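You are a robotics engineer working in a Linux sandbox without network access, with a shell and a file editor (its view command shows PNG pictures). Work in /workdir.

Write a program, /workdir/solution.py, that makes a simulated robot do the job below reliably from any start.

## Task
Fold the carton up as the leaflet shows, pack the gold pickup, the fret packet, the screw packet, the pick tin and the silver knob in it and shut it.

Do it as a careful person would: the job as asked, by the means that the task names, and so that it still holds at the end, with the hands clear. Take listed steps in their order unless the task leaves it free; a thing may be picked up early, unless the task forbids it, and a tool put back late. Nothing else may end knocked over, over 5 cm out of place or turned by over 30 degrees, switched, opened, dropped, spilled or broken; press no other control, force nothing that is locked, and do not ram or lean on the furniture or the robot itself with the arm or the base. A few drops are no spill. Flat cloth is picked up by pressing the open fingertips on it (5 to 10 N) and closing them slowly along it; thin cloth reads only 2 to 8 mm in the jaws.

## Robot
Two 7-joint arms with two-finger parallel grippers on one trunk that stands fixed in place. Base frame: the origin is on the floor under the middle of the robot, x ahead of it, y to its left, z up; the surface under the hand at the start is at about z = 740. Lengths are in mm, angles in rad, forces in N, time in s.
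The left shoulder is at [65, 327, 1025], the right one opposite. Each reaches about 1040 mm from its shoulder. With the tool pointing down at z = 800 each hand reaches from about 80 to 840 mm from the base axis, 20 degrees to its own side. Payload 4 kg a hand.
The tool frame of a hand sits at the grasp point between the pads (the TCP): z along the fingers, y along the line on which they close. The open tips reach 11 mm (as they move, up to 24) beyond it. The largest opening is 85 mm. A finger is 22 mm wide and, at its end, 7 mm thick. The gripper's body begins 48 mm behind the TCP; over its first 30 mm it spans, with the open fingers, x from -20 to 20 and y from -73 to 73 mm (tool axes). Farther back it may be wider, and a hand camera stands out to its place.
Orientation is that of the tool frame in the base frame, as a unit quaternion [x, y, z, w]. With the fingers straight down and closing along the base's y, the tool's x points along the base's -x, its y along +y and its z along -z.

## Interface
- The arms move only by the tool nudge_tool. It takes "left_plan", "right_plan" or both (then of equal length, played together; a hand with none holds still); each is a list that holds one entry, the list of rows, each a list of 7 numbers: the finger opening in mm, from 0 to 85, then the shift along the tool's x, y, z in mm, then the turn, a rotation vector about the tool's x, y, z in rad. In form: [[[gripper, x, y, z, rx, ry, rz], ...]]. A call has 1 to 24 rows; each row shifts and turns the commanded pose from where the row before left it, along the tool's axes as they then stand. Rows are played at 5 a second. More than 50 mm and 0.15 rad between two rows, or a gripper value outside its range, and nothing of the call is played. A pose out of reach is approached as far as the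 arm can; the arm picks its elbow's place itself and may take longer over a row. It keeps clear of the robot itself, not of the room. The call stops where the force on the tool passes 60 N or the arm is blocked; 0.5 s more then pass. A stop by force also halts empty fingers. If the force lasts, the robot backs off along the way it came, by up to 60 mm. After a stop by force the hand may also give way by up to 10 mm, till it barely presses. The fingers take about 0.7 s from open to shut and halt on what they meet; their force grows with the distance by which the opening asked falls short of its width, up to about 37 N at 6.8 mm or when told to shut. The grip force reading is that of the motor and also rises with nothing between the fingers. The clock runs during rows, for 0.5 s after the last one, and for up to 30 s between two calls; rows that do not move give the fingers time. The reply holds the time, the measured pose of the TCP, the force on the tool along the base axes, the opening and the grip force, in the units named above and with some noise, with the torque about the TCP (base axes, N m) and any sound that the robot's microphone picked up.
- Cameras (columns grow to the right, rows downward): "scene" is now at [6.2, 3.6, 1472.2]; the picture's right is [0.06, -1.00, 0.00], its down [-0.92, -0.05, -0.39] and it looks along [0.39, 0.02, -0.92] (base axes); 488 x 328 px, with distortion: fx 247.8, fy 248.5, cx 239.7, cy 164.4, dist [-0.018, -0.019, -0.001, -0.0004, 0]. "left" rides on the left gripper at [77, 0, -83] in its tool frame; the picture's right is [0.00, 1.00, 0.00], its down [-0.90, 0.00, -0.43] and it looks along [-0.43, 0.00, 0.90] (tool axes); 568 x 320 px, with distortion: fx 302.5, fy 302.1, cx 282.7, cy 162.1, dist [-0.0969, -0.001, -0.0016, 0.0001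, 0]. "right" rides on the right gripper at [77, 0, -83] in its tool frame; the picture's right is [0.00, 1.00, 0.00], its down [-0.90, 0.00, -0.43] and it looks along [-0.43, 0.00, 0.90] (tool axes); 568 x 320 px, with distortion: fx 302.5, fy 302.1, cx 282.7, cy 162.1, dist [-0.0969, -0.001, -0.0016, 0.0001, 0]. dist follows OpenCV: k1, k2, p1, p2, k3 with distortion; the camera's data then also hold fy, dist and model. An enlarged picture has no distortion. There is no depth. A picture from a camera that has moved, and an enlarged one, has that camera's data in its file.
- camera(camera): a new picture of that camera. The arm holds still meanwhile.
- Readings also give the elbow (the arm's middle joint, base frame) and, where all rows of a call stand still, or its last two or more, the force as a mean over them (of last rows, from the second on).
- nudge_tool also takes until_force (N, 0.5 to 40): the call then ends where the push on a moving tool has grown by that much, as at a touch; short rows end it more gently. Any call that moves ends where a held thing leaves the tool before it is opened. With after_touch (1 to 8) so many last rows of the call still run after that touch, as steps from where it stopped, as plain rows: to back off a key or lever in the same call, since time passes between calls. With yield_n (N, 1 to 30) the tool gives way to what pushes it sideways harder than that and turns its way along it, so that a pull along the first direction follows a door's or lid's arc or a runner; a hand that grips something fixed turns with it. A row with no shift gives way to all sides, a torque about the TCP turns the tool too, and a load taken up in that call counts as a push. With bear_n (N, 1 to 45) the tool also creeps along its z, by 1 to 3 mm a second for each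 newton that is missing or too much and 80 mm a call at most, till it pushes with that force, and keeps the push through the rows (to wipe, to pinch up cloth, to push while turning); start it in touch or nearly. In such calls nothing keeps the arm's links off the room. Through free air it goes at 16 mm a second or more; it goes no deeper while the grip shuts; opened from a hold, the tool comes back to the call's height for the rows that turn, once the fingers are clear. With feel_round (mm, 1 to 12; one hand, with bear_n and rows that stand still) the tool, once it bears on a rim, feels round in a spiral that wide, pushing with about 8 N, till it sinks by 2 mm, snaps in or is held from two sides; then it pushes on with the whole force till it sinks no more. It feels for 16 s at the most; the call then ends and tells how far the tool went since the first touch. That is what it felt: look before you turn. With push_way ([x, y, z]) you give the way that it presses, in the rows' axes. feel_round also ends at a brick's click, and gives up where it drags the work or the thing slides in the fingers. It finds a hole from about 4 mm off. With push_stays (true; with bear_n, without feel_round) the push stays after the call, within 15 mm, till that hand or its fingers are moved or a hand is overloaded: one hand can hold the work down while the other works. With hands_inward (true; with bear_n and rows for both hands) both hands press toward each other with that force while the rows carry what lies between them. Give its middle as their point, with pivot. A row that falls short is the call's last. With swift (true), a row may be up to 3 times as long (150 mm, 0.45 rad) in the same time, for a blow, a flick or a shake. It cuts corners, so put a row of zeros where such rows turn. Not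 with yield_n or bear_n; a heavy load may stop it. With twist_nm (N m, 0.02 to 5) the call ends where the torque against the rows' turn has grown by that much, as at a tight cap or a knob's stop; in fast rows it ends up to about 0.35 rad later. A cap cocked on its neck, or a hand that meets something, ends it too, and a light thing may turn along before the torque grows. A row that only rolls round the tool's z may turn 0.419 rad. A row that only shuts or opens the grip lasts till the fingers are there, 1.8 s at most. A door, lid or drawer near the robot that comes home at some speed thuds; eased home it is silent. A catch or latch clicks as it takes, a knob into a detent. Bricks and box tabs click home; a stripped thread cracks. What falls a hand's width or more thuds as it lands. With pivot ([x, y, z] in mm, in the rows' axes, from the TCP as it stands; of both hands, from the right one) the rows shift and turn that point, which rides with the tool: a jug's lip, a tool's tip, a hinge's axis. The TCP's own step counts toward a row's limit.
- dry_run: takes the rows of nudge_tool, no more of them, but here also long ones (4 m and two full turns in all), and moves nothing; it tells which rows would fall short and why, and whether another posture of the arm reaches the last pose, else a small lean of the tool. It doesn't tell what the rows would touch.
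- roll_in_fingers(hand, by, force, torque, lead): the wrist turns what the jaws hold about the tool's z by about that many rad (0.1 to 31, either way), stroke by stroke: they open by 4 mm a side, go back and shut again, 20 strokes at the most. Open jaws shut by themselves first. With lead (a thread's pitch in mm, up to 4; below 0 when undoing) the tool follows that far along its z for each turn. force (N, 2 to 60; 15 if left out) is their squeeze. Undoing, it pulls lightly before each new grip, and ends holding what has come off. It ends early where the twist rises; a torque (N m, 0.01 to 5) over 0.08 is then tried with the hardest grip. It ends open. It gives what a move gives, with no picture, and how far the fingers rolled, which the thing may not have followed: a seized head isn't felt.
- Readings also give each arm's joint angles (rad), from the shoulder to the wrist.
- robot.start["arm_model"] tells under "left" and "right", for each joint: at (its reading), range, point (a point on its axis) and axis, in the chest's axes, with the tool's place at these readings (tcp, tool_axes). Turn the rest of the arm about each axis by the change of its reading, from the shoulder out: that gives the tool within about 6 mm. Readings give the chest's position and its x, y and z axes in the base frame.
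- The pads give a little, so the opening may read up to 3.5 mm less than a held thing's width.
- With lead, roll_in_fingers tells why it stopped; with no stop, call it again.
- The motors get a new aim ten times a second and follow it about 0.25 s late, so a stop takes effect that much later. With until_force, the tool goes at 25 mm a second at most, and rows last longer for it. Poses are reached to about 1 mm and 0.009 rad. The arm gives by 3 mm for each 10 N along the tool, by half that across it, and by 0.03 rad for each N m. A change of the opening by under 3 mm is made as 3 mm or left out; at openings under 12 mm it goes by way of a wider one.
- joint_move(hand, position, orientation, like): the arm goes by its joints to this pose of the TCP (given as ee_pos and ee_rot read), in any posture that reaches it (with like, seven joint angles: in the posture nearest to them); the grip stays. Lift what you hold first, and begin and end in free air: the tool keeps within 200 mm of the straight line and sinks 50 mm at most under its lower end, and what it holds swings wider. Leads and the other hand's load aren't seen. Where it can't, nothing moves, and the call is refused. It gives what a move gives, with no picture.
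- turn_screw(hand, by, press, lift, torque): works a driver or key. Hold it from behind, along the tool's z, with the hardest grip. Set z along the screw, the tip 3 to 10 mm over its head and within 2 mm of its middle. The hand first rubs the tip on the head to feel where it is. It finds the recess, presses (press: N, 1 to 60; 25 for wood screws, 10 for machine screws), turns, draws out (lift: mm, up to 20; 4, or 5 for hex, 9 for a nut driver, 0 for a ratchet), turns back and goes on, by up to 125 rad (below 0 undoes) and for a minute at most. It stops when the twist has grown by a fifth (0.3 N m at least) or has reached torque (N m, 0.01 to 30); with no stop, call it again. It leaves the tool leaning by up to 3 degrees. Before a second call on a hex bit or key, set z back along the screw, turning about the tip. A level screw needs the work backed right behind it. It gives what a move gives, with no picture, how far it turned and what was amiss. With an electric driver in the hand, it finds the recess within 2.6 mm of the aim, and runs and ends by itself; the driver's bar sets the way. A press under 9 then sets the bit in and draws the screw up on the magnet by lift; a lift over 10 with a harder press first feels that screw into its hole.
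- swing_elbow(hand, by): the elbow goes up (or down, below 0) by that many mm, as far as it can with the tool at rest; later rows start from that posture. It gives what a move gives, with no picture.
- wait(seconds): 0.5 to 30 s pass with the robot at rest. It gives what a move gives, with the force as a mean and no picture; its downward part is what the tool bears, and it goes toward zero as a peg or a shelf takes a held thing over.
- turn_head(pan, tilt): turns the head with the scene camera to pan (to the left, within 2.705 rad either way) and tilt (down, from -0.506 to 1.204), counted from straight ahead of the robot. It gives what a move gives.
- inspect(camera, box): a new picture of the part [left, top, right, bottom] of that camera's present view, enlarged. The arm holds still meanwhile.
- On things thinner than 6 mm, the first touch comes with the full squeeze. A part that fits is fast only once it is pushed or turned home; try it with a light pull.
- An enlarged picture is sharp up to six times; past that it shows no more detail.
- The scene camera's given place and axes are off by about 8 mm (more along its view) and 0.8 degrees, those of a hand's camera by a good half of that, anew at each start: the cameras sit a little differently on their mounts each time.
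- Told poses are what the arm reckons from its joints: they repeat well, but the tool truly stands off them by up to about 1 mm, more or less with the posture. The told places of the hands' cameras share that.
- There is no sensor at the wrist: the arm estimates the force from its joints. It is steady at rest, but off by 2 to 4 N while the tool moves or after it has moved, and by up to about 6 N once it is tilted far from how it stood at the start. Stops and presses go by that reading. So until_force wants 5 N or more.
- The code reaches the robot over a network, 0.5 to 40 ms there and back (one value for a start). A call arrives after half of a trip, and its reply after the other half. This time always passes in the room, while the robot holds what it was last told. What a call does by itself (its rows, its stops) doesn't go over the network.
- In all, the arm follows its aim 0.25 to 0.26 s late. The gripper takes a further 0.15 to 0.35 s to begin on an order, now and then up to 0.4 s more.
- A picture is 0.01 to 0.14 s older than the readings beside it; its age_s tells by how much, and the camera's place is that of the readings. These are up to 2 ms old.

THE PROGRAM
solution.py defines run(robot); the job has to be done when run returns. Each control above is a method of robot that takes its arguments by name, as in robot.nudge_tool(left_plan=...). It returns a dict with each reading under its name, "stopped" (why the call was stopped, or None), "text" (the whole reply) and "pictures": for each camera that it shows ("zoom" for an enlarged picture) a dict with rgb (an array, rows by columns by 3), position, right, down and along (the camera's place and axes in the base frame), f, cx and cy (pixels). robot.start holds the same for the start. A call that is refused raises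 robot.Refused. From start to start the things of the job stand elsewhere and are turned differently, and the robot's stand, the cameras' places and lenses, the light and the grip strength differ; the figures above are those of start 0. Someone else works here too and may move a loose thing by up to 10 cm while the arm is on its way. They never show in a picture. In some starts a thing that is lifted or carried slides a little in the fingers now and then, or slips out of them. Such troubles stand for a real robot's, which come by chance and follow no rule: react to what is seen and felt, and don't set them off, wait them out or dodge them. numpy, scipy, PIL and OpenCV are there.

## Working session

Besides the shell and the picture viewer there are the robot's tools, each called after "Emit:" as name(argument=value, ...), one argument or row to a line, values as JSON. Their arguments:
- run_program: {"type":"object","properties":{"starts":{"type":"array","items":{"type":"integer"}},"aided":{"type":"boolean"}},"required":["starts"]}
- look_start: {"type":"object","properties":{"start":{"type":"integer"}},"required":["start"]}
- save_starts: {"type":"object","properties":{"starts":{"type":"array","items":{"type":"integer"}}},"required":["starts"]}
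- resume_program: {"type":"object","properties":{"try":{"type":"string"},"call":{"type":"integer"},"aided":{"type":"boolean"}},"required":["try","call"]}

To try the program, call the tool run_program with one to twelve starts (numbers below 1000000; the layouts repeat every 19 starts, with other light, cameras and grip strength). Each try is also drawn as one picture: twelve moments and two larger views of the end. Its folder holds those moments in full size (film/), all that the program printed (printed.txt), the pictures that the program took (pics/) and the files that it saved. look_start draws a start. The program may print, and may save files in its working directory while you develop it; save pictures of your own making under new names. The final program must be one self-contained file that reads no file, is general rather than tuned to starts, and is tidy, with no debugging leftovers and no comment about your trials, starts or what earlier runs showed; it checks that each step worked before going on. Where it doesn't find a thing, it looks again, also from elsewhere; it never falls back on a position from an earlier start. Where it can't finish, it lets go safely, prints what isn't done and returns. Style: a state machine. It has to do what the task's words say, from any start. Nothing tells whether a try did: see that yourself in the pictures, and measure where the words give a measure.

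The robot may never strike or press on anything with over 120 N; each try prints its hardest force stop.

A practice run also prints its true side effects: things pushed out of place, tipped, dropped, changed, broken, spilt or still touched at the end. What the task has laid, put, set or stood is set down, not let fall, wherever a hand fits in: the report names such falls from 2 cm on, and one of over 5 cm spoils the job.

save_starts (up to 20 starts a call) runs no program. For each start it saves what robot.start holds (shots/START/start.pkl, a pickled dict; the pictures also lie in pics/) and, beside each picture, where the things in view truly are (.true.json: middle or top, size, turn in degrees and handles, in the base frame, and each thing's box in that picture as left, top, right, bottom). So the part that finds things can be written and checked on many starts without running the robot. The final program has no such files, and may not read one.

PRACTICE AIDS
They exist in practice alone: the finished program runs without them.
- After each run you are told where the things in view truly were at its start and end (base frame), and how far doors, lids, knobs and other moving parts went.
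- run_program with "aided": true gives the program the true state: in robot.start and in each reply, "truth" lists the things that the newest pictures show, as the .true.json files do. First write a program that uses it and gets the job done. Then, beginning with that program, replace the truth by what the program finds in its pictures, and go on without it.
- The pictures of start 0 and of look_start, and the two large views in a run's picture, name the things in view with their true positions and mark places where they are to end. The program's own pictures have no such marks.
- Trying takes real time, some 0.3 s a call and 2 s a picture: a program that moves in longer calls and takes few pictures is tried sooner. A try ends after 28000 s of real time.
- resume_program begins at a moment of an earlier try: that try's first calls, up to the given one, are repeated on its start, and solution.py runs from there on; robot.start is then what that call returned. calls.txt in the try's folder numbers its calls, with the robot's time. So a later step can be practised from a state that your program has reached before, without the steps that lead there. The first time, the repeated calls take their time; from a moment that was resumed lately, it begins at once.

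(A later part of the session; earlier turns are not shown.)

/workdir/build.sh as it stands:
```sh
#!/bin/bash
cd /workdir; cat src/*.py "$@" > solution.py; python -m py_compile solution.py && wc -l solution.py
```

```bash
cd /workdir; sed -n 331,620p src/g_job.py
```

```text
        return -4.5 < self.arms.gap("right") - grasp.width < 5

    def check_hold(self, grasp):
        if not self.holds(grasp):
            raise Hitch(f"the {grasp.item.name} isn't in the jaws")

    def set_down(self, grasp, via, pose):
        """Carries the held thing over these poses to its place and lets go once it rests there."""
        arms, squeeze = self.arms, grasp.width - 9
        arms.fly({"right": [p.opened(squeeze) for p in (*via, pose.raised(62), pose.raised(62))]}, carrying=True)
        self.check_hold(grasp)
        arms.move("right", [pose.opened(squeeze)] * 2, step=12, carrying=True, until_force=8)
        self.check_hold(grasp)
        if arms.measured("right").p[2] > pose.p[2] + 30:
            raise Hitch(f"the {grasp.item.name} met something on its way down")
        self.holding = None
        rest = arms.aim["right"].opened(min(85, grasp.width + 7))
        arms.move("right", [rest] * 4 + [rest.raised(25), rest.raised(110)])
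        self.clamping = None

    def over_lid(self, pose):
        """The poses that lift a carried thing over the raised lid, if it isn't to the box's right on its way there."""
        now = self.arms.aim["right"]
        behind = self.angles.get("back wall") and min(self.frame.local([now.p, pose.p])[:, 0]) < 140
        return [p.above(240).reined("right") for p in (now, pose)] if behind else []

    def set_aside(self, grasp, needed):
        """Moves a thing to a free place within easy reach."""
        pose = grasp.pose(free_spot(self.table, grasp, needed), floor=0.3)
        self.pick(grasp)
        self.set_down(grasp, self.over_lid(pose), pose)

    def slot(self, item):
        """The thing's own place in the box, or the nearest one that is free."""
        own = np.array(KINDS[item.name].slot, float)
        half = np.array(item.size[:2]) / 2
        limit = [74, 51] - half
        spots = np.mgrid[-limit[0] - 5:limit[0] + 6:2, 2 - limit[1]:limit[1] + 1:2].reshape(2, -1).T
        spots = np.vstack([own, spots])
        cost = np.linalg.norm(spots - own, axis=1)
        for other in self.packed.values():
            corners = self.frame.local(other.solid())[:, :2]
            for span, weight in ((half + 1, 3.0), ([half[0] + 15, TIP_HALF_WIDTH], 2.0)):
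                overlap = np.minimum(spots + span, corners.max(0)) - np.maximum(spots - span, corners.min(0))
                cost += weight * np.clip(overlap, 0, None).prod(1)
        return self.frame.point([*spots[cost.argmin()], 0])

    def look_in_box(self, names):
        """Notes what the hand's camera sees in the box, from more sides while any of these things is unseen."""
        seen = {}
        if not self.in_box(self.arms.aim["right"].p):
            self.arms.move("right", [self.frame.pose([220, -25, 220], gap=85)])
        for x, y, roll in ((0, -25, 0), (45, -35, -25), (-35, -55, 0)):
            self.arms.move("right", [self.frame.pose([x, y, 150], roll=roll, gap=85)] * 2)
            seen = {**self.sight(self.eyes.shoot("right"), self.in_box, self.packed.values(), 0.45), **seen}
            if all(name in seen for name in names):
                break
        self.packed.update({name: seen[name] for name in names if name in seen})
        return [name for name in names if name not in seen]

    # -- the states

    def survey(self):
        for hand in HANDS:
            self.arms.jump(hand, self.far_pose(hand))
        self.locate()
        self.frame = Frame(*self.frame.place[:2], wrap(self.frame.place[2], -270))
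        return self.place_blank if self.calibrate() else self.survey

    def place_blank(self):
        return self.fold_sides if self.bring(BLANK_SITE, self.drag_blank, 90) and self.calibrate() else self.place_blank

    def fold_sides(self):
        self.look(*SIDES)
        for name in SIDES:
            angle = self.angles.get(name, 0)
            if angle < 68:
                self.crease(name, 152 if angle < 60 else 162, 10)
                return self.fold_sides
        return self.fold_ears

    def ear_due(self, names):
        """Folds one ear that doesn't stand far enough in. The back ones have to clear the back wall."""
        for name in names:
            angle, back = self.angles.get(name, 0), name in BACK_EARS
            if angle < (88 if back else 62):
                self.crease_ear(name, 168 if back else 158, (15 if angle > 60 else 6) if back else 3 * (angle > 45))
                return True
        return False

    def fold_ears(self):
        self.look(*SIDES, *FRONT_EARS, *BACK_EARS)
        fresh = [name for name in BACK_EARS if self.angles.get(name, 0) < 60]
        return self.fold_ears if self.ear_due(fresh + FRONT_EARS) else self.raise_front

    def raise_front(self):
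        self.look("front wall")
        if self.angles.get("front wall", 0) > 25:
            return self.lock_front
        retry = self.attempt("raising the front wall", 6)
        self.take_up("inner wall", (10, 12, 8)[retry % 3])
        self.springy.update(FRONT)
        way = front_way(self.frame)
        self.arms.move("right", way, step=25)
        self.arms.wait(2)
        self.arms.move("right", way[:3:-1] + [way[3].shifted(self.frame.vector(0, -15, 0)), way[3].raised(60)])
        self.angles.update(zip(FRONT, (45, 20, 10)))
        return self.raise_front

    def roll_front(self):
        """Rolls the inner wall over the ears and pinches it in while the left finger presses its tabs down."""
        frame, arms, edge = self.frame, self.arms, EDGES["inner wall"]
        way = roll_way(frame, self.angles["inner wall"] > 25)
        self.pin("left", edge.pin, edge.pin_lean, 14, way[0])
        arms.move("right", way[:2])
        arms.move("right", way[2:], step=12)
        arms.move("left", [frame.pose([-25, 50, 70], (-12, 25)), frame.pose([-75, 20, 80], (-30, 15))]
                  + [on_front(frame, z) for z in (80, 60, 52)])
        self.clamping = "right"
        for _ in range(3):
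            arms.move("left", [on_front(frame, 45)] * 2)
            arms.move("right", [over_front(frame, 40, 9, 0)] * 6)
            if arms.gap("right") > 11:
                arms.move("right", [over_front(frame, 40, 10, 0, rock) for rock in (8, 8, -8, -8, 0, 0)])
            arms.move("left", [on_front(frame, z) for z in (41, 37, 37)])
            arms.move("right", [over_front(frame, 40, 9, 22)] * 5)
            if self.clicks() >= 2:
                break
        self.clamping = None
        arms.go({"right": [over_front(frame, 40, z, 30) for z in (9, 9, 80)], "left": [on_front(frame, 80)]})

    def clicks(self):
        return self.arms.heard.count("click")

    def lock_front(self):
        """Closes the double wall until it stands and both of its tabs have clicked."""
        self.look("front wall")
        if self.angles["front wall"] < 25:
            return self.raise_front
        if self.angles["front wall"] < 78:
            self.attempt("rolling the front wall", 5)
            self.arms.heard = ""
            self.roll_front()
            return self.lock_front
        if self.clicks() < 2:
            retry = self.attempt("locking the front wall", 6)
            self.arms.move("right", [self.frame.pose([(0, -55, 55)[retry % 3], -64, z], roll=-90)
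                                     for z in (80, 80, 60, 54, 48, 43, 38 - retry, 38 - retry, 80)])
            return self.lock_front
        self.angles.update(LOCKED)
        self.springy -= set(SIDES + FRONT_EARS + FRONT)
        return self.place_box

    def place_box(self):
        return self.crease_lid if self.bring(BOX_SITE, self.pull_box, 200) else self.place_box

    def crease_lid(self):
        """Wings and flap get their creases while the table still backs the lid."""
        self.look(*BACK_EARS, *WINGS, "flap")
        if self.ear_due(BACK_EARS):
            return self.crease_lid
        for name in WINGS:
            angle = self.angles.get(name, 0)
            if angle < 80:
                self.crease(name, 165, 12)
                return self.crease_lid
        if self.angles.get("flap", 0) < 25:
            # A flap that is only half folded springs against the front wall and so keeps the lid shut.
            self.crease("flap", 100, 0)
            return self.crease_lid
        return self.raise_lid

    def raise_lid(self):
        self.look("back wall")
        frame, arms, back = self.frame, self.arms, self.angles.get("back wall", 0)
        if back > 34:
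            return self.pack
        self.attempt("raising the back wall", 5)
        wing = frame.pose([-WING_X + 1, 185, 13], (4, 25))
        self.pin("right", (45, -20), (15, -12), 12, wing.opened(30).raised(50))
        self.springy.update(("back wall", "lid"))
        if back < 12:
            arms.move("left", [wing.opened(30).raised(50)] + [wing.opened(30)] * 2)
            self.clamping = "left"
            arms.move("left", [wing] * 3 + [with_back_wall(frame, wing, a) for a in np.linspace(8, 62, 8)])
            arms.wait(2)
            arms.move("left", [with_back_wall(frame, wing.opened(30).raised(dz), 62) for dz in (0, 0, 0, 60)])
            self.clamping = None
        else:
            arms.move("left", [frame.pose([-170, 200, 190])])
        self.angles.update({"back wall": 45, "lid": 0})
        sweep = behind_lid(frame, -30, range(14, 63, 8), 22, 0)
        arms.move("left", [frame.pose([-100, 200, 190]), frame.pose([-60, 285, 150], (0, 2)),
                           frame.pose([-30, 285, 25], (0, 10))], step=40)
        sweep += [on_lid(frame, -30, b, c, 22, 0) for b, c in ((62, 15), (70, 18), (78, 21), (85, 22))]
        arms.move("left", sweep, step=25)
        arms.wait(6)
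        arms.move("left", sweep[:1:-1] + [frame.pose([-90, 235, 90], (0, 8)), frame.pose([-190, 225, 110])])
        return self.raise_lid

    def pack(self):
        self.attempt("packing", 40)
        self.map_table()
        if not self.table.items:
            return self.check_packing
        grasp = self.approach(self.table.items.values())
        if not grasp.upright:
            self.set_aside(grasp, cv2.dilate(footprint(self.table.solids), np.ones((21, 21), np.uint8)))
            return self.pack
        self.pick(grasp)
        name, spot, yaw = grasp.item.name, self.slot(grasp.item), self.frame.place[2]
        beside = grasp.pose(self.frame.point([max(190, self.frame.local(self.arms.aim["right"].p)[0]), -10, 0]), yaw, 65)
        self.set_down(grasp, self.over_lid(beside) + [beside], grasp.pose(spot, yaw, CARD + 0.3))
        self.packed[name] = grasp.item._replace(place=np.r_[spot[:2], yaw])
        self.look_in_box([name])
        return self.pack

    def check_packing(self):
        """Whatever isn't seen in the box is sought on the table again."""
        unseen = self.look_in_box(list(KINDS))
        if unseen:
            retry = self.attempt("finding the " + " and the ".join(unseen), 3)
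            self.scan_table(unseen)
            self.packed = {name: item for name, item in self.packed.items() if name not in self.glimpsed}
            if len(self.packed) < len(KINDS):
                self.eyes.turn_head((-0.25, 0.0, 0.25)[retry], 0.9)
                return self.pack
        return self.shut

    def shut(self):
        self.look("back wall")
        back, lid = self.angles["back wall"], self.angles["lid"]
        if back > 84 and back + lid > 176:
            return None
        self.attempt("shutting the lid", 6)
        if back > 80:
            self.arms.move("left", [on_lid(self.frame, -20, 90, a, 0, 90) for a in (50, lid - 10, lid, 88, 93, 93, 50)], step=15)
        else:
            self.tuck_lid()
        self.arms.wait(8)
        return self.shut

    def tuck_lid(self):
        frame, arms = self.frame, self.arms

        def stop(y, z):
            return frame.poke(np.array([0, y, z]), [0, -1, 0], (12, -12))

        def push(*stations):
            return [on_lid(frame, -20, back, lid, lean, 90) for back, lid, lean in stations]

        # The right finger keeps the box from sliding while the left one brings the lid over.
        sweep = behind_lid(frame, -20, (38, 46, 54, 62), 24, 90)
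        arms.fly({"left": [frame.pose([-190, 235, 110], (0, 8), 90), frame.pose([-20, 240, 90], (0, 15), 90)],
                  "right": [stop(-80, 120), stop(-78, 20)]})
        arms.go({"left": sweep[:1], "right": [stop(-BASE_Y - MID, 15)]})
        arms.move("left", sweep[1:] + push((62, 12, 25), (75, 16, 25), (88, 22, 28), (90, 33, 30), (90, 43, 30)), step=25)
        arms.move("right", [stop(-85, 20), stop(-105, 150)])
        arms.move("left", push((90, 52, 32), (90, 60, 35)), step=20)

        # The right finger takes the lid over by its flap, so that the left hand can go astride the hinge.
        arms.move("right", [on_flap(frame, 60, 45, 20), on_flap(frame, 60, 50), on_flap(frame, 60, 62)], step=20)
        arms.move("left", [arms.aim["left"].drawn(30)] + [astride_lid(frame, 60, 10).drawn(30)] * 3
                  + [astride_lid(frame, 60, back) for back in (8, 4, 0)])

        # The flap is bent in behind the front wall and the lid is lowered onto it.
        bends = list(zip((70, 80, 90, 98, 106), (0.9, 1.7, 2.6, 3.3, 4.0)))
        arms.go({"right": [on_flap(frame, 60, flap, shift=d) for flap, d in bends],
                 "left": [astride_lid(frame, 60, -0.7 * d) for _, d in bends]})
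        arms.go({"right": [on_flap(frame, lid, 106, shift=4) for lid in (64, 68, 71, 74)],
                 "left": [astride_lid(frame, lid, -3) for lid in (64, 68, 71, 74)]})
        arms.go({"right": [rear_edge(frame, y, z) for y, z in ((-51, 55), (-53, 54), (-53, 54))],
                 "left": [astride_lid(frame, lid, -3) for lid in (78, 82, 82)]})
        arms.go({"right": [rear_edge(frame, -62, 57), rear_edge(frame, -80, 60), rear_edge(frame, -85, 115)],
                 "left": [astride_lid(frame, 82)]})
        arms.move("left", [astride_lid(frame, lid) for lid in (85, 88, 90, 91, 91)])
        off = astride_lid(frame, 86, 6)
        arms.move("left", [off, off.drawn(60), frame.pose([-200, 90, 200], roll=90)])
        self.angles.update({"back wall": 89, "lid": 91, "flap": 88, **dict.fromkeys(WINGS + BACK_EARS, 94)})


def run(robot):
    job = Job(robot)
    job.run(job.survey)
```

View /workdir/runs/060_start123/film.png

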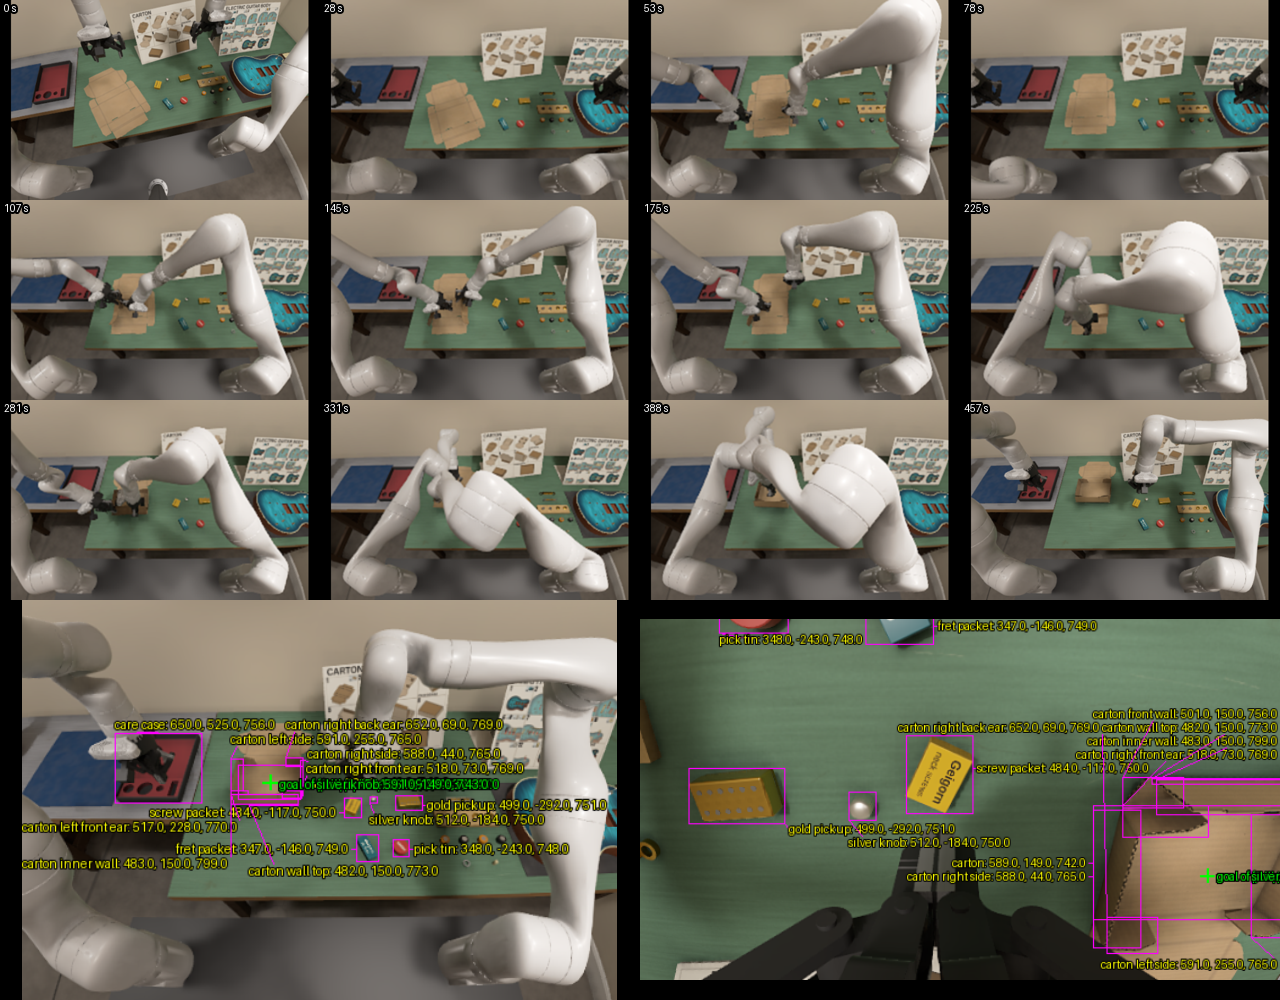

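```bash
cd /workdir; cp solution.py bak/sol060.py; ls runs/060_start123 runs/060_start123/pics | head -120; cut -c1-170 runs/060_start123/calls.txt | sed -n 1,20p; cat dev/aid.py
```

```text
runs/060_start123:
calls.txt
film
film.png
pics
printed.txt
solution.py

runs/060_start123/pics:
000_left.json
000_left.png
000_right.json
000_right.png
000_scene.json
000_scene.png
007_scene.json
007_scene.png
008_zoom.json
008_zoom.png
010_right.json
010_right.png
013_right.json
013_right.png
015_right.json
015_right.png
018_zoom.json
018_zoom.png
019_zoom.json
019_zoom.png
020_zoom.json
020_zoom.png
021_zoom.json
021_zoom.png
022_zoom.json
022_zoom.png
023_zoom.json
023_zoom.png
030_zoom.json
030_zoom.png
031_zoom.json
031_zoom.png
032_zoom.json
032_zoom.png
033_zoom.json
033_zoom.png
034_zoom.json
034_zoom.png
040_zoom.json
040_zoom.png
041_zoom.json
041_zoom.png
042_zoom.json
042_zoom.png
043_zoom.json
043_zoom.png
044_zoom.json
044_zoom.png
047_right.json
047_right.png
049_right.json
049_right.png
052_right.json
052_right.png
055_zoom.json
055_zoom.png
062_zoom.json
062_zoom.png
074_zoom.json
074_zoom.png
086_zoom.json
086_zoom.png
087_zoom.json
087_zoom.png
095_zoom.json
095_zoom.png
103_zoom.json
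103_zoom.png
109_zoom.json
109_zoom.png
115_zoom.json
115_zoom.png
116_zoom.json
116_zoom.png
127_zoom.json
127_zoom.png
128_zoom.json
128_zoom.png
144_zoom.json
144_zoom.png
167_zoom.json
167_zoom.png
171_scene.json
171_scene.png
172_zoom.json
172_zoom.png
214_zoom.json
214_zoom.png
256_zoom.json
256_zoom.png
299_zoom.json
299_zoom.png
1 2.5 s joint_move
2 4.2 s nudge_tool
3 8.5 s joint_move
4 10.3 s nudge_tool
5 11.4 s turn_head
6 11.5 s camera
7 12.6 s inspect
8 16.4 s nudge_tool
9 16.4 s camera
10 19.4 s nudge_tool
11 19.5 s camera
12 22.4 s nudge_tool
13 22.5 s camera
14 27.6 s nudge_tool
15 27.7 s inspect
16 30.2 s inspect
17 30.5 s inspect
18 30.5 s inspect
19 30.6 s inspect
20 30.6 s inspect


# ======== development aid (never part of the final program)
import pickle as _pickle, json as _json, time as _time, traceback as _tb
np.set_printoptions(precision=1, suppress=True, linewidth=200)
_T0 = _time.time(); _T = {}; _seen = {}; _LOG = open("log.txt", "w"); _REC = open("rec.jsonl", "w"); _N = [0]; _ST = open("states.pkl", "wb"); _JOB = []
def _log(*a): print(*a, file=_LOG, flush=True)
def _nm(n): return n.replace("carton ", "").replace("lid wing", "wing").replace("lid flap", "flap")
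def _ab(n): return "".join(w[0] for w in n.split()).upper()
def _ang(): return " ".join(f"{_ab(_nm(n))}={t['now']:.0f}" for n, t in sorted(_seen.items()) if abs(t.get("now", 0)) > 1.5)
_call = Arms.call
def _c(self, name, **kw):
    if _time.time() - _T0 > 2400 or _N[0] > 1200: raise StopIteration
    r = _call(self, name, **kw); _N[0] += 1
    if r.get("truth") and r.get("pictures"):
        _seen.clear()
        for t in r["truth"]:
            if t["name"] in KINDS and t["name"] in _T and np.linalg.norm(np.subtract(t["centre"], _T[t["name"]]["centre"])) > 3: _log("   moved", t["name"], _T[t["name"]]["centre"], "->", t["centre"], "tilt", t["tilt"])
            _T[t["name"]] = t; _seen[t["name"]] = t
    if r.get("pictures"):
        j = _JOB[0]; cam = j.eyes.cameras[kw["camera"]]
        print(_json.dumps(dict(n=_N[0], call=name, kw=kw, state=_JOB[1:], truth=r.get("truth"), mount=cam.mount.tolist(), green=None if cam.green is None else cam.green.tolist(),
              place=j.frame.place.tolist() if j.frame else None, angles={k: float(v) for k, v in j.angles.items()}, springy=sorted(j.springy))), file=_REC, flush=True)
    where = lambda: " < ".join(f"{f.name}:{f.lineno}" for f in _tb.extract_stack()[::-1] if f.name not in ("_c", "<lambda>", "go", "move", "w", "run", "<module>") and "solution" in f.filename)[:60]
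    if r.get("stopped"): _log("   STOP", _N[0], where(), r["stopped"][:110])
    for l in r.get("text", "").splitlines():
        if any(w in l.lower() for w in ("heard", "short by")): _log("   >", _N[0], where(), l[:200])
    if name == "nudge_tool":
        for h in HANDS:
            q = np.degrees(r[h + "_joint angles"])
            if ((abs(q) > [168, 120, 168, 143, 168, 113, 170]).any() or q[3] < 10) and r[h + '_ee_pos'][2] < 1050: _log("   joints", _N[0], where(), h, q.round())
        F = {h: np.linalg.norm(r[h + "_ft_force"]) for h in HANDS}
        if max(F.values()) > 36: _log("   force", _N[0], where(), {h: round(f) for h, f in F.items()})
    return r
Arms.call = _c
def _wrap(n):
    f = getattr(Job, n)
    def w(self):
        _JOB[:] = [self, n]; _log(f"== {n} call {_N[0]} t={self.arms.reply['t']:.0f}")
        _pickle.dump((_N[0], n, dict(place=self.frame.place if self.frame else None, goal=self.goal, angles=self.angles, springy=self.springy, packed={k: tuple(v) for k, v in self.packed.items()},
                     cams={k: (c.mount, c.green) for k, c in self.eyes.cameras.items()}, gaps={h: p.gap for h, p in self.arms.aim.items()})), _ST); _ST.flush()
        if n in STOP_AT: raise StopIteration
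        try: return f(self)
        except Hitch as h: _log("   HITCH", h); raise
    w.__name__ = n; setattr(Job, n, w)
for _n in "survey place_blank fold_sides fold_ears raise_front lock_front place_box crease_lid raise_lid pack check_packing shut".split(): _wrap(_n)
_fit = fit_outline
def fit_outline(pictures, place, angles, *a, **k):
    p, share = _fit(pictures, place, angles, *a, **k); c = _T.get("carton")
    _log(f"   fit {p} share {share:.2f}", "" if not c else f"err {np.array([*(p[:2] - c['centre'][:2]), wrap(p[2] - c['yaw'])])} tilt {c['tilt']} | {_ang()}")
    return p, share
_best = best_shape
def _true(name):
    S = {_nm(n): t for n, t in _seen.items()}
    if "now" in S.get(name, {}): return S[name]["now"]
    c = _T["carton"]; F = Frame(*c["centre"][:2], c["yaw"])
    for child, parent, s in (("wall top", "front wall", -1), ("inner wall", "front wall", -1), ("lid", "back wall", 1)):
        if name == parent and child in S:
            _, y, z = F.local(S[child]["pivot"]); a = np.degrees(np.arctan2(z - 1.4, s * y - BASE_Y))
            return a - (7 if child == "inner wall" and a > 20 else 0)
def best_shape(picture, frame, angles, shapes):
    v = _best(picture, frame, angles, shapes); t = {n: _true(n) if "carton" in _T else None for n in v}
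    _log("      " + " ".join(f"{_ab(n)} {v[n]}/{t[n] if t[n] is None else round(t[n])}" for n in v), "BAD" if any(t[n] is not None and abs(v[n] - t[n]) > (7 if n not in FRONT[1:] + ["flap"] else 25) for n in v) else "")
    return v
_find = find_items
def find_items(picture, *a, **k):
    found = _find(picture, *a, **k)
    _log("   items", " | ".join(f"{n.split()[0]} {f.match:.2f} " + (str(f.place[:2] - _T[n]["centre"][:2]) if n in _T else str(f.place)) + ("TIPPED" if f.size != KINDS[n].size else "") for n, f in found.items()))
    return found
_pick = Job.pick
def _p(self, g): _log("   pick", g.item.name, g.item.place, f"yaw {g.yaw:.0f}", g.lean, g.width, g.gap); return _pick(self, g)
Job.pick = _p
_route = Route.__init__
def _r(self, *a): _route(self, *a); _log("   route", self.goal, len(self.way), f"unfit {self.unfitness(self.goal):.1f} risk {self.risk(self.way).max():.0f}", self.in_the_way())
Route.__init__ = _r
def _peek(arms, tag, box=None):
    if not _T: return
    j = _JOB[0]
    if box is None: arms.call("camera", camera="scene")
    else: j.eyes.view(j.frame.point(np.array(box[:3]) + box[3] * np.array([[1, 1, 0], [-1, -1, 0], [1, -1, 0], [-1, 1, 0]])))
    L = lambda h: f"{h[0]}: F{j.frame.R.T @ arms.reply[h + '_ft_force']} lag{j.frame.R.T @ arms.lag(h)} g{arms.gap(h):.0f}"
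    _log("   peek", _N[0], tag, _ang(), _T["carton"]["centre"], _T["carton"]["yaw"], *(L(h) for h in HANDS if arms.aim[h].p[2] < TABLE + 120))
RESUME = None
def _restore(robot):
    n, name, s = RESUME; _N[0] = n
    if "left_ee_pos" not in robot.start: robot.start = robot.wait(seconds=0.5); _N[0] += 1
    j = Job(robot); _JOB[:] = [j, name]; j.frame = Frame(*s["place"]); j.goal = s["goal"]; j.angles = s["angles"]; j.springy = set(s["springy"]); j.packed = {k: Item(*v) for k, v in s["packed"].items()}
    for k, (m, g) in s["cams"].items(): j.eyes.cameras[k].mount = np.array(m); j.eyes.cameras[k].green = None if g is None else np.array(g, np.float32)
    for h, g in s["gaps"].items(): j.arms.aim[h] = j.arms.aim[h].opened(g)
    j.eyes.whole = j.eyes.shoot("scene")
    return j, getattr(j, name)
STOP_AT = ()
def _main(j, state): j.run(state)
_run = run
def run(robot):
    t0 = _time.time()
    try: _main(*_restore(robot)) if RESUME else _run(robot)
    except StopIteration: pass
    j = _JOB[0]
    globals()["_T0"] = _time.time(); _N[0] = min(_N[0], 1190)
    _peek(j.arms, "end"); print(f"{_time.time() - t0:.0f}s", _ang(), {k: v for k, v in j.tries.items() if v and not k.startswith(("pack", "plac"))})
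def _peek_all(box=None):
    go = Arms.go; k = [0]
    def g2(self, *a, **kw):
        r = go(self, *a, **kw); k[0] += 1; _peek(self, f"go{k[0]}", box); return r
    Arms.go = g2
_trim = Arms.trim
def _t(self, *hands):
    for h in hands:
        if np.linalg.norm(self.lag(h)) > 2.5: _log("   trim", _N[0], h, self.lag(h))
    _trim(self, *hands)
Arms.trim = _t
_dp = drag_points
def drag_points(table, goal):
    r = _dp(table, goal); _log("   drag", goal - table.frame.place, *r.values()); return r
```

```bash
cd /workdir; sed -n 95,175p runs/060_start123/calls.txt | awk '{printf "%s:%s:%s  ", $1,$2,$4} END {print ""}'; cat runs/060_start123/printed.txt; python - <<'E'
import cv2, numpy as np
ims=[cv2.imread(f'runs/060_start123/pics/{n}_zoom.png') for n in ('115','127','144','167','172','214')]
ims=[cv2.resize(i,(640,430)) for i in ims]
cv2.imwrite('tmp/m.png',np.vstack([np.hstack(ims[:3]),np.hstack(ims[3:])]))
E
```

```text
95:228.7:nudge_tool  96:230.3:nudge_tool  97:232.6:nudge_tool  98:235.2:wait  99:237.4:nudge_tool  100:241.4:nudge_tool  101:241.4:inspect  102:242.2:inspect  103:247.9:nudge_tool  104:249.1:nudge_tool  105:250.8:nudge_tool  106:255.2:nudge_tool  107:255.9:nudge_tool  108:257.2:nudge_tool  109:258.0:nudge_tool  110:258.7:nudge_tool  111:259.4:nudge_tool  112:260.2:nudge_tool  113:261.2:nudge_tool  114:262.5:nudge_tool  115:265.9:nudge_tool  116:266.0:inspect  117:271.7:nudge_tool  118:272.8:nudge_tool  119:277.4:nudge_tool  120:279.9:nudge_tool  121:280.9:nudge_tool  122:282.6:nudge_tool  123:284.5:nudge_tool  124:285.4:nudge_tool  125:286.6:nudge_tool  126:289.5:nudge_tool  127:290.5:nudge_tool  128:292.8:nudge_tool  129:293.9:nudge_tool  130:296.9:nudge_tool  131:297.9:nudge_tool  132:300.2:nudge_tool  133:301.4:nudge_tool  134:304.1:nudge_tool  135:305.5:nudge_tool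  136:308.8:nudge_tool  137:308.9:inspect  138:313.0:nudge_tool  139:314.0:turn_head  140:314.1:camera  141:314.3:inspect  142:321.0:nudge_tool  143:322.2:nudge_tool  144:323.9:nudge_tool  145:328.5:nudge_tool  146:329.2:nudge_tool  147:330.0:nudge_tool  148:330.7:nudge_tool  149:331.4:nudge_tool  150:332.2:nudge_tool  151:332.9:nudge_tool  152:335.6:nudge_tool  153:336.4:nudge_tool  154:337.1:nudge_tool  155:337.8:nudge_tool  156:338.6:nudge_tool  157:339.3:nudge_tool  158:340.1:nudge_tool  159:340.9:nudge_tool  160:341.6:nudge_tool  161:342.4:nudge_tool  162:343.1:nudge_tool  163:343.8:nudge_tool  164:344.6:nudge_tool  165:345.3:nudge_tool  166:346.0:nudge_tool  167:346.8:nudge_tool  168:347.5:nudge_tool  169:348.2:nudge_tool  170:349.0:nudge_tool  171:349.7:nudge_tool  172:350.5:nudge_tool  173:351.2:nudge_tool  174:351.9:nudge_tool  175:352.7:nudge_tool  
lock_front: a pose is out of reach
lock_front: a pose is out of reach
lock_front: a pose is out of reach
lock_front: a pose is out of reach
Gave up: rolling the front wall failed 5 times. Not done: lock_front, place_box, crease_lid, raise_lid, pack, check_packing, shut.
```

View /workdir/tmp/m.png

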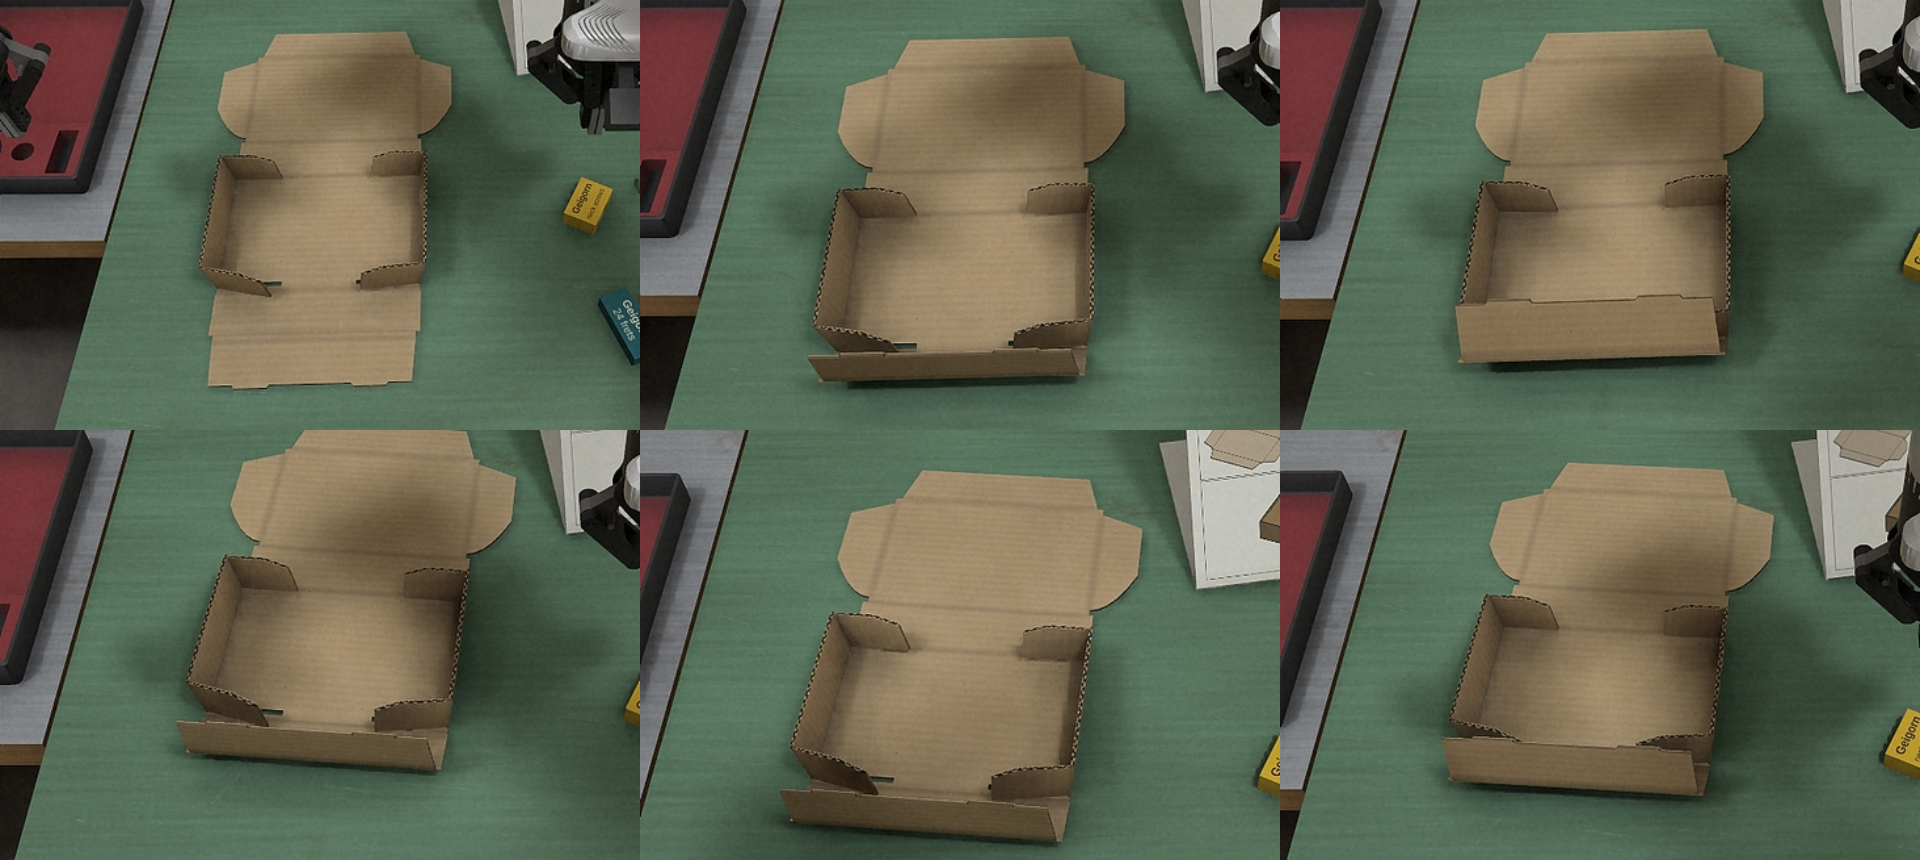

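```bash
cd /workdir; ./build.sh dev/aid.py
```

```text
1845 solution.py
```

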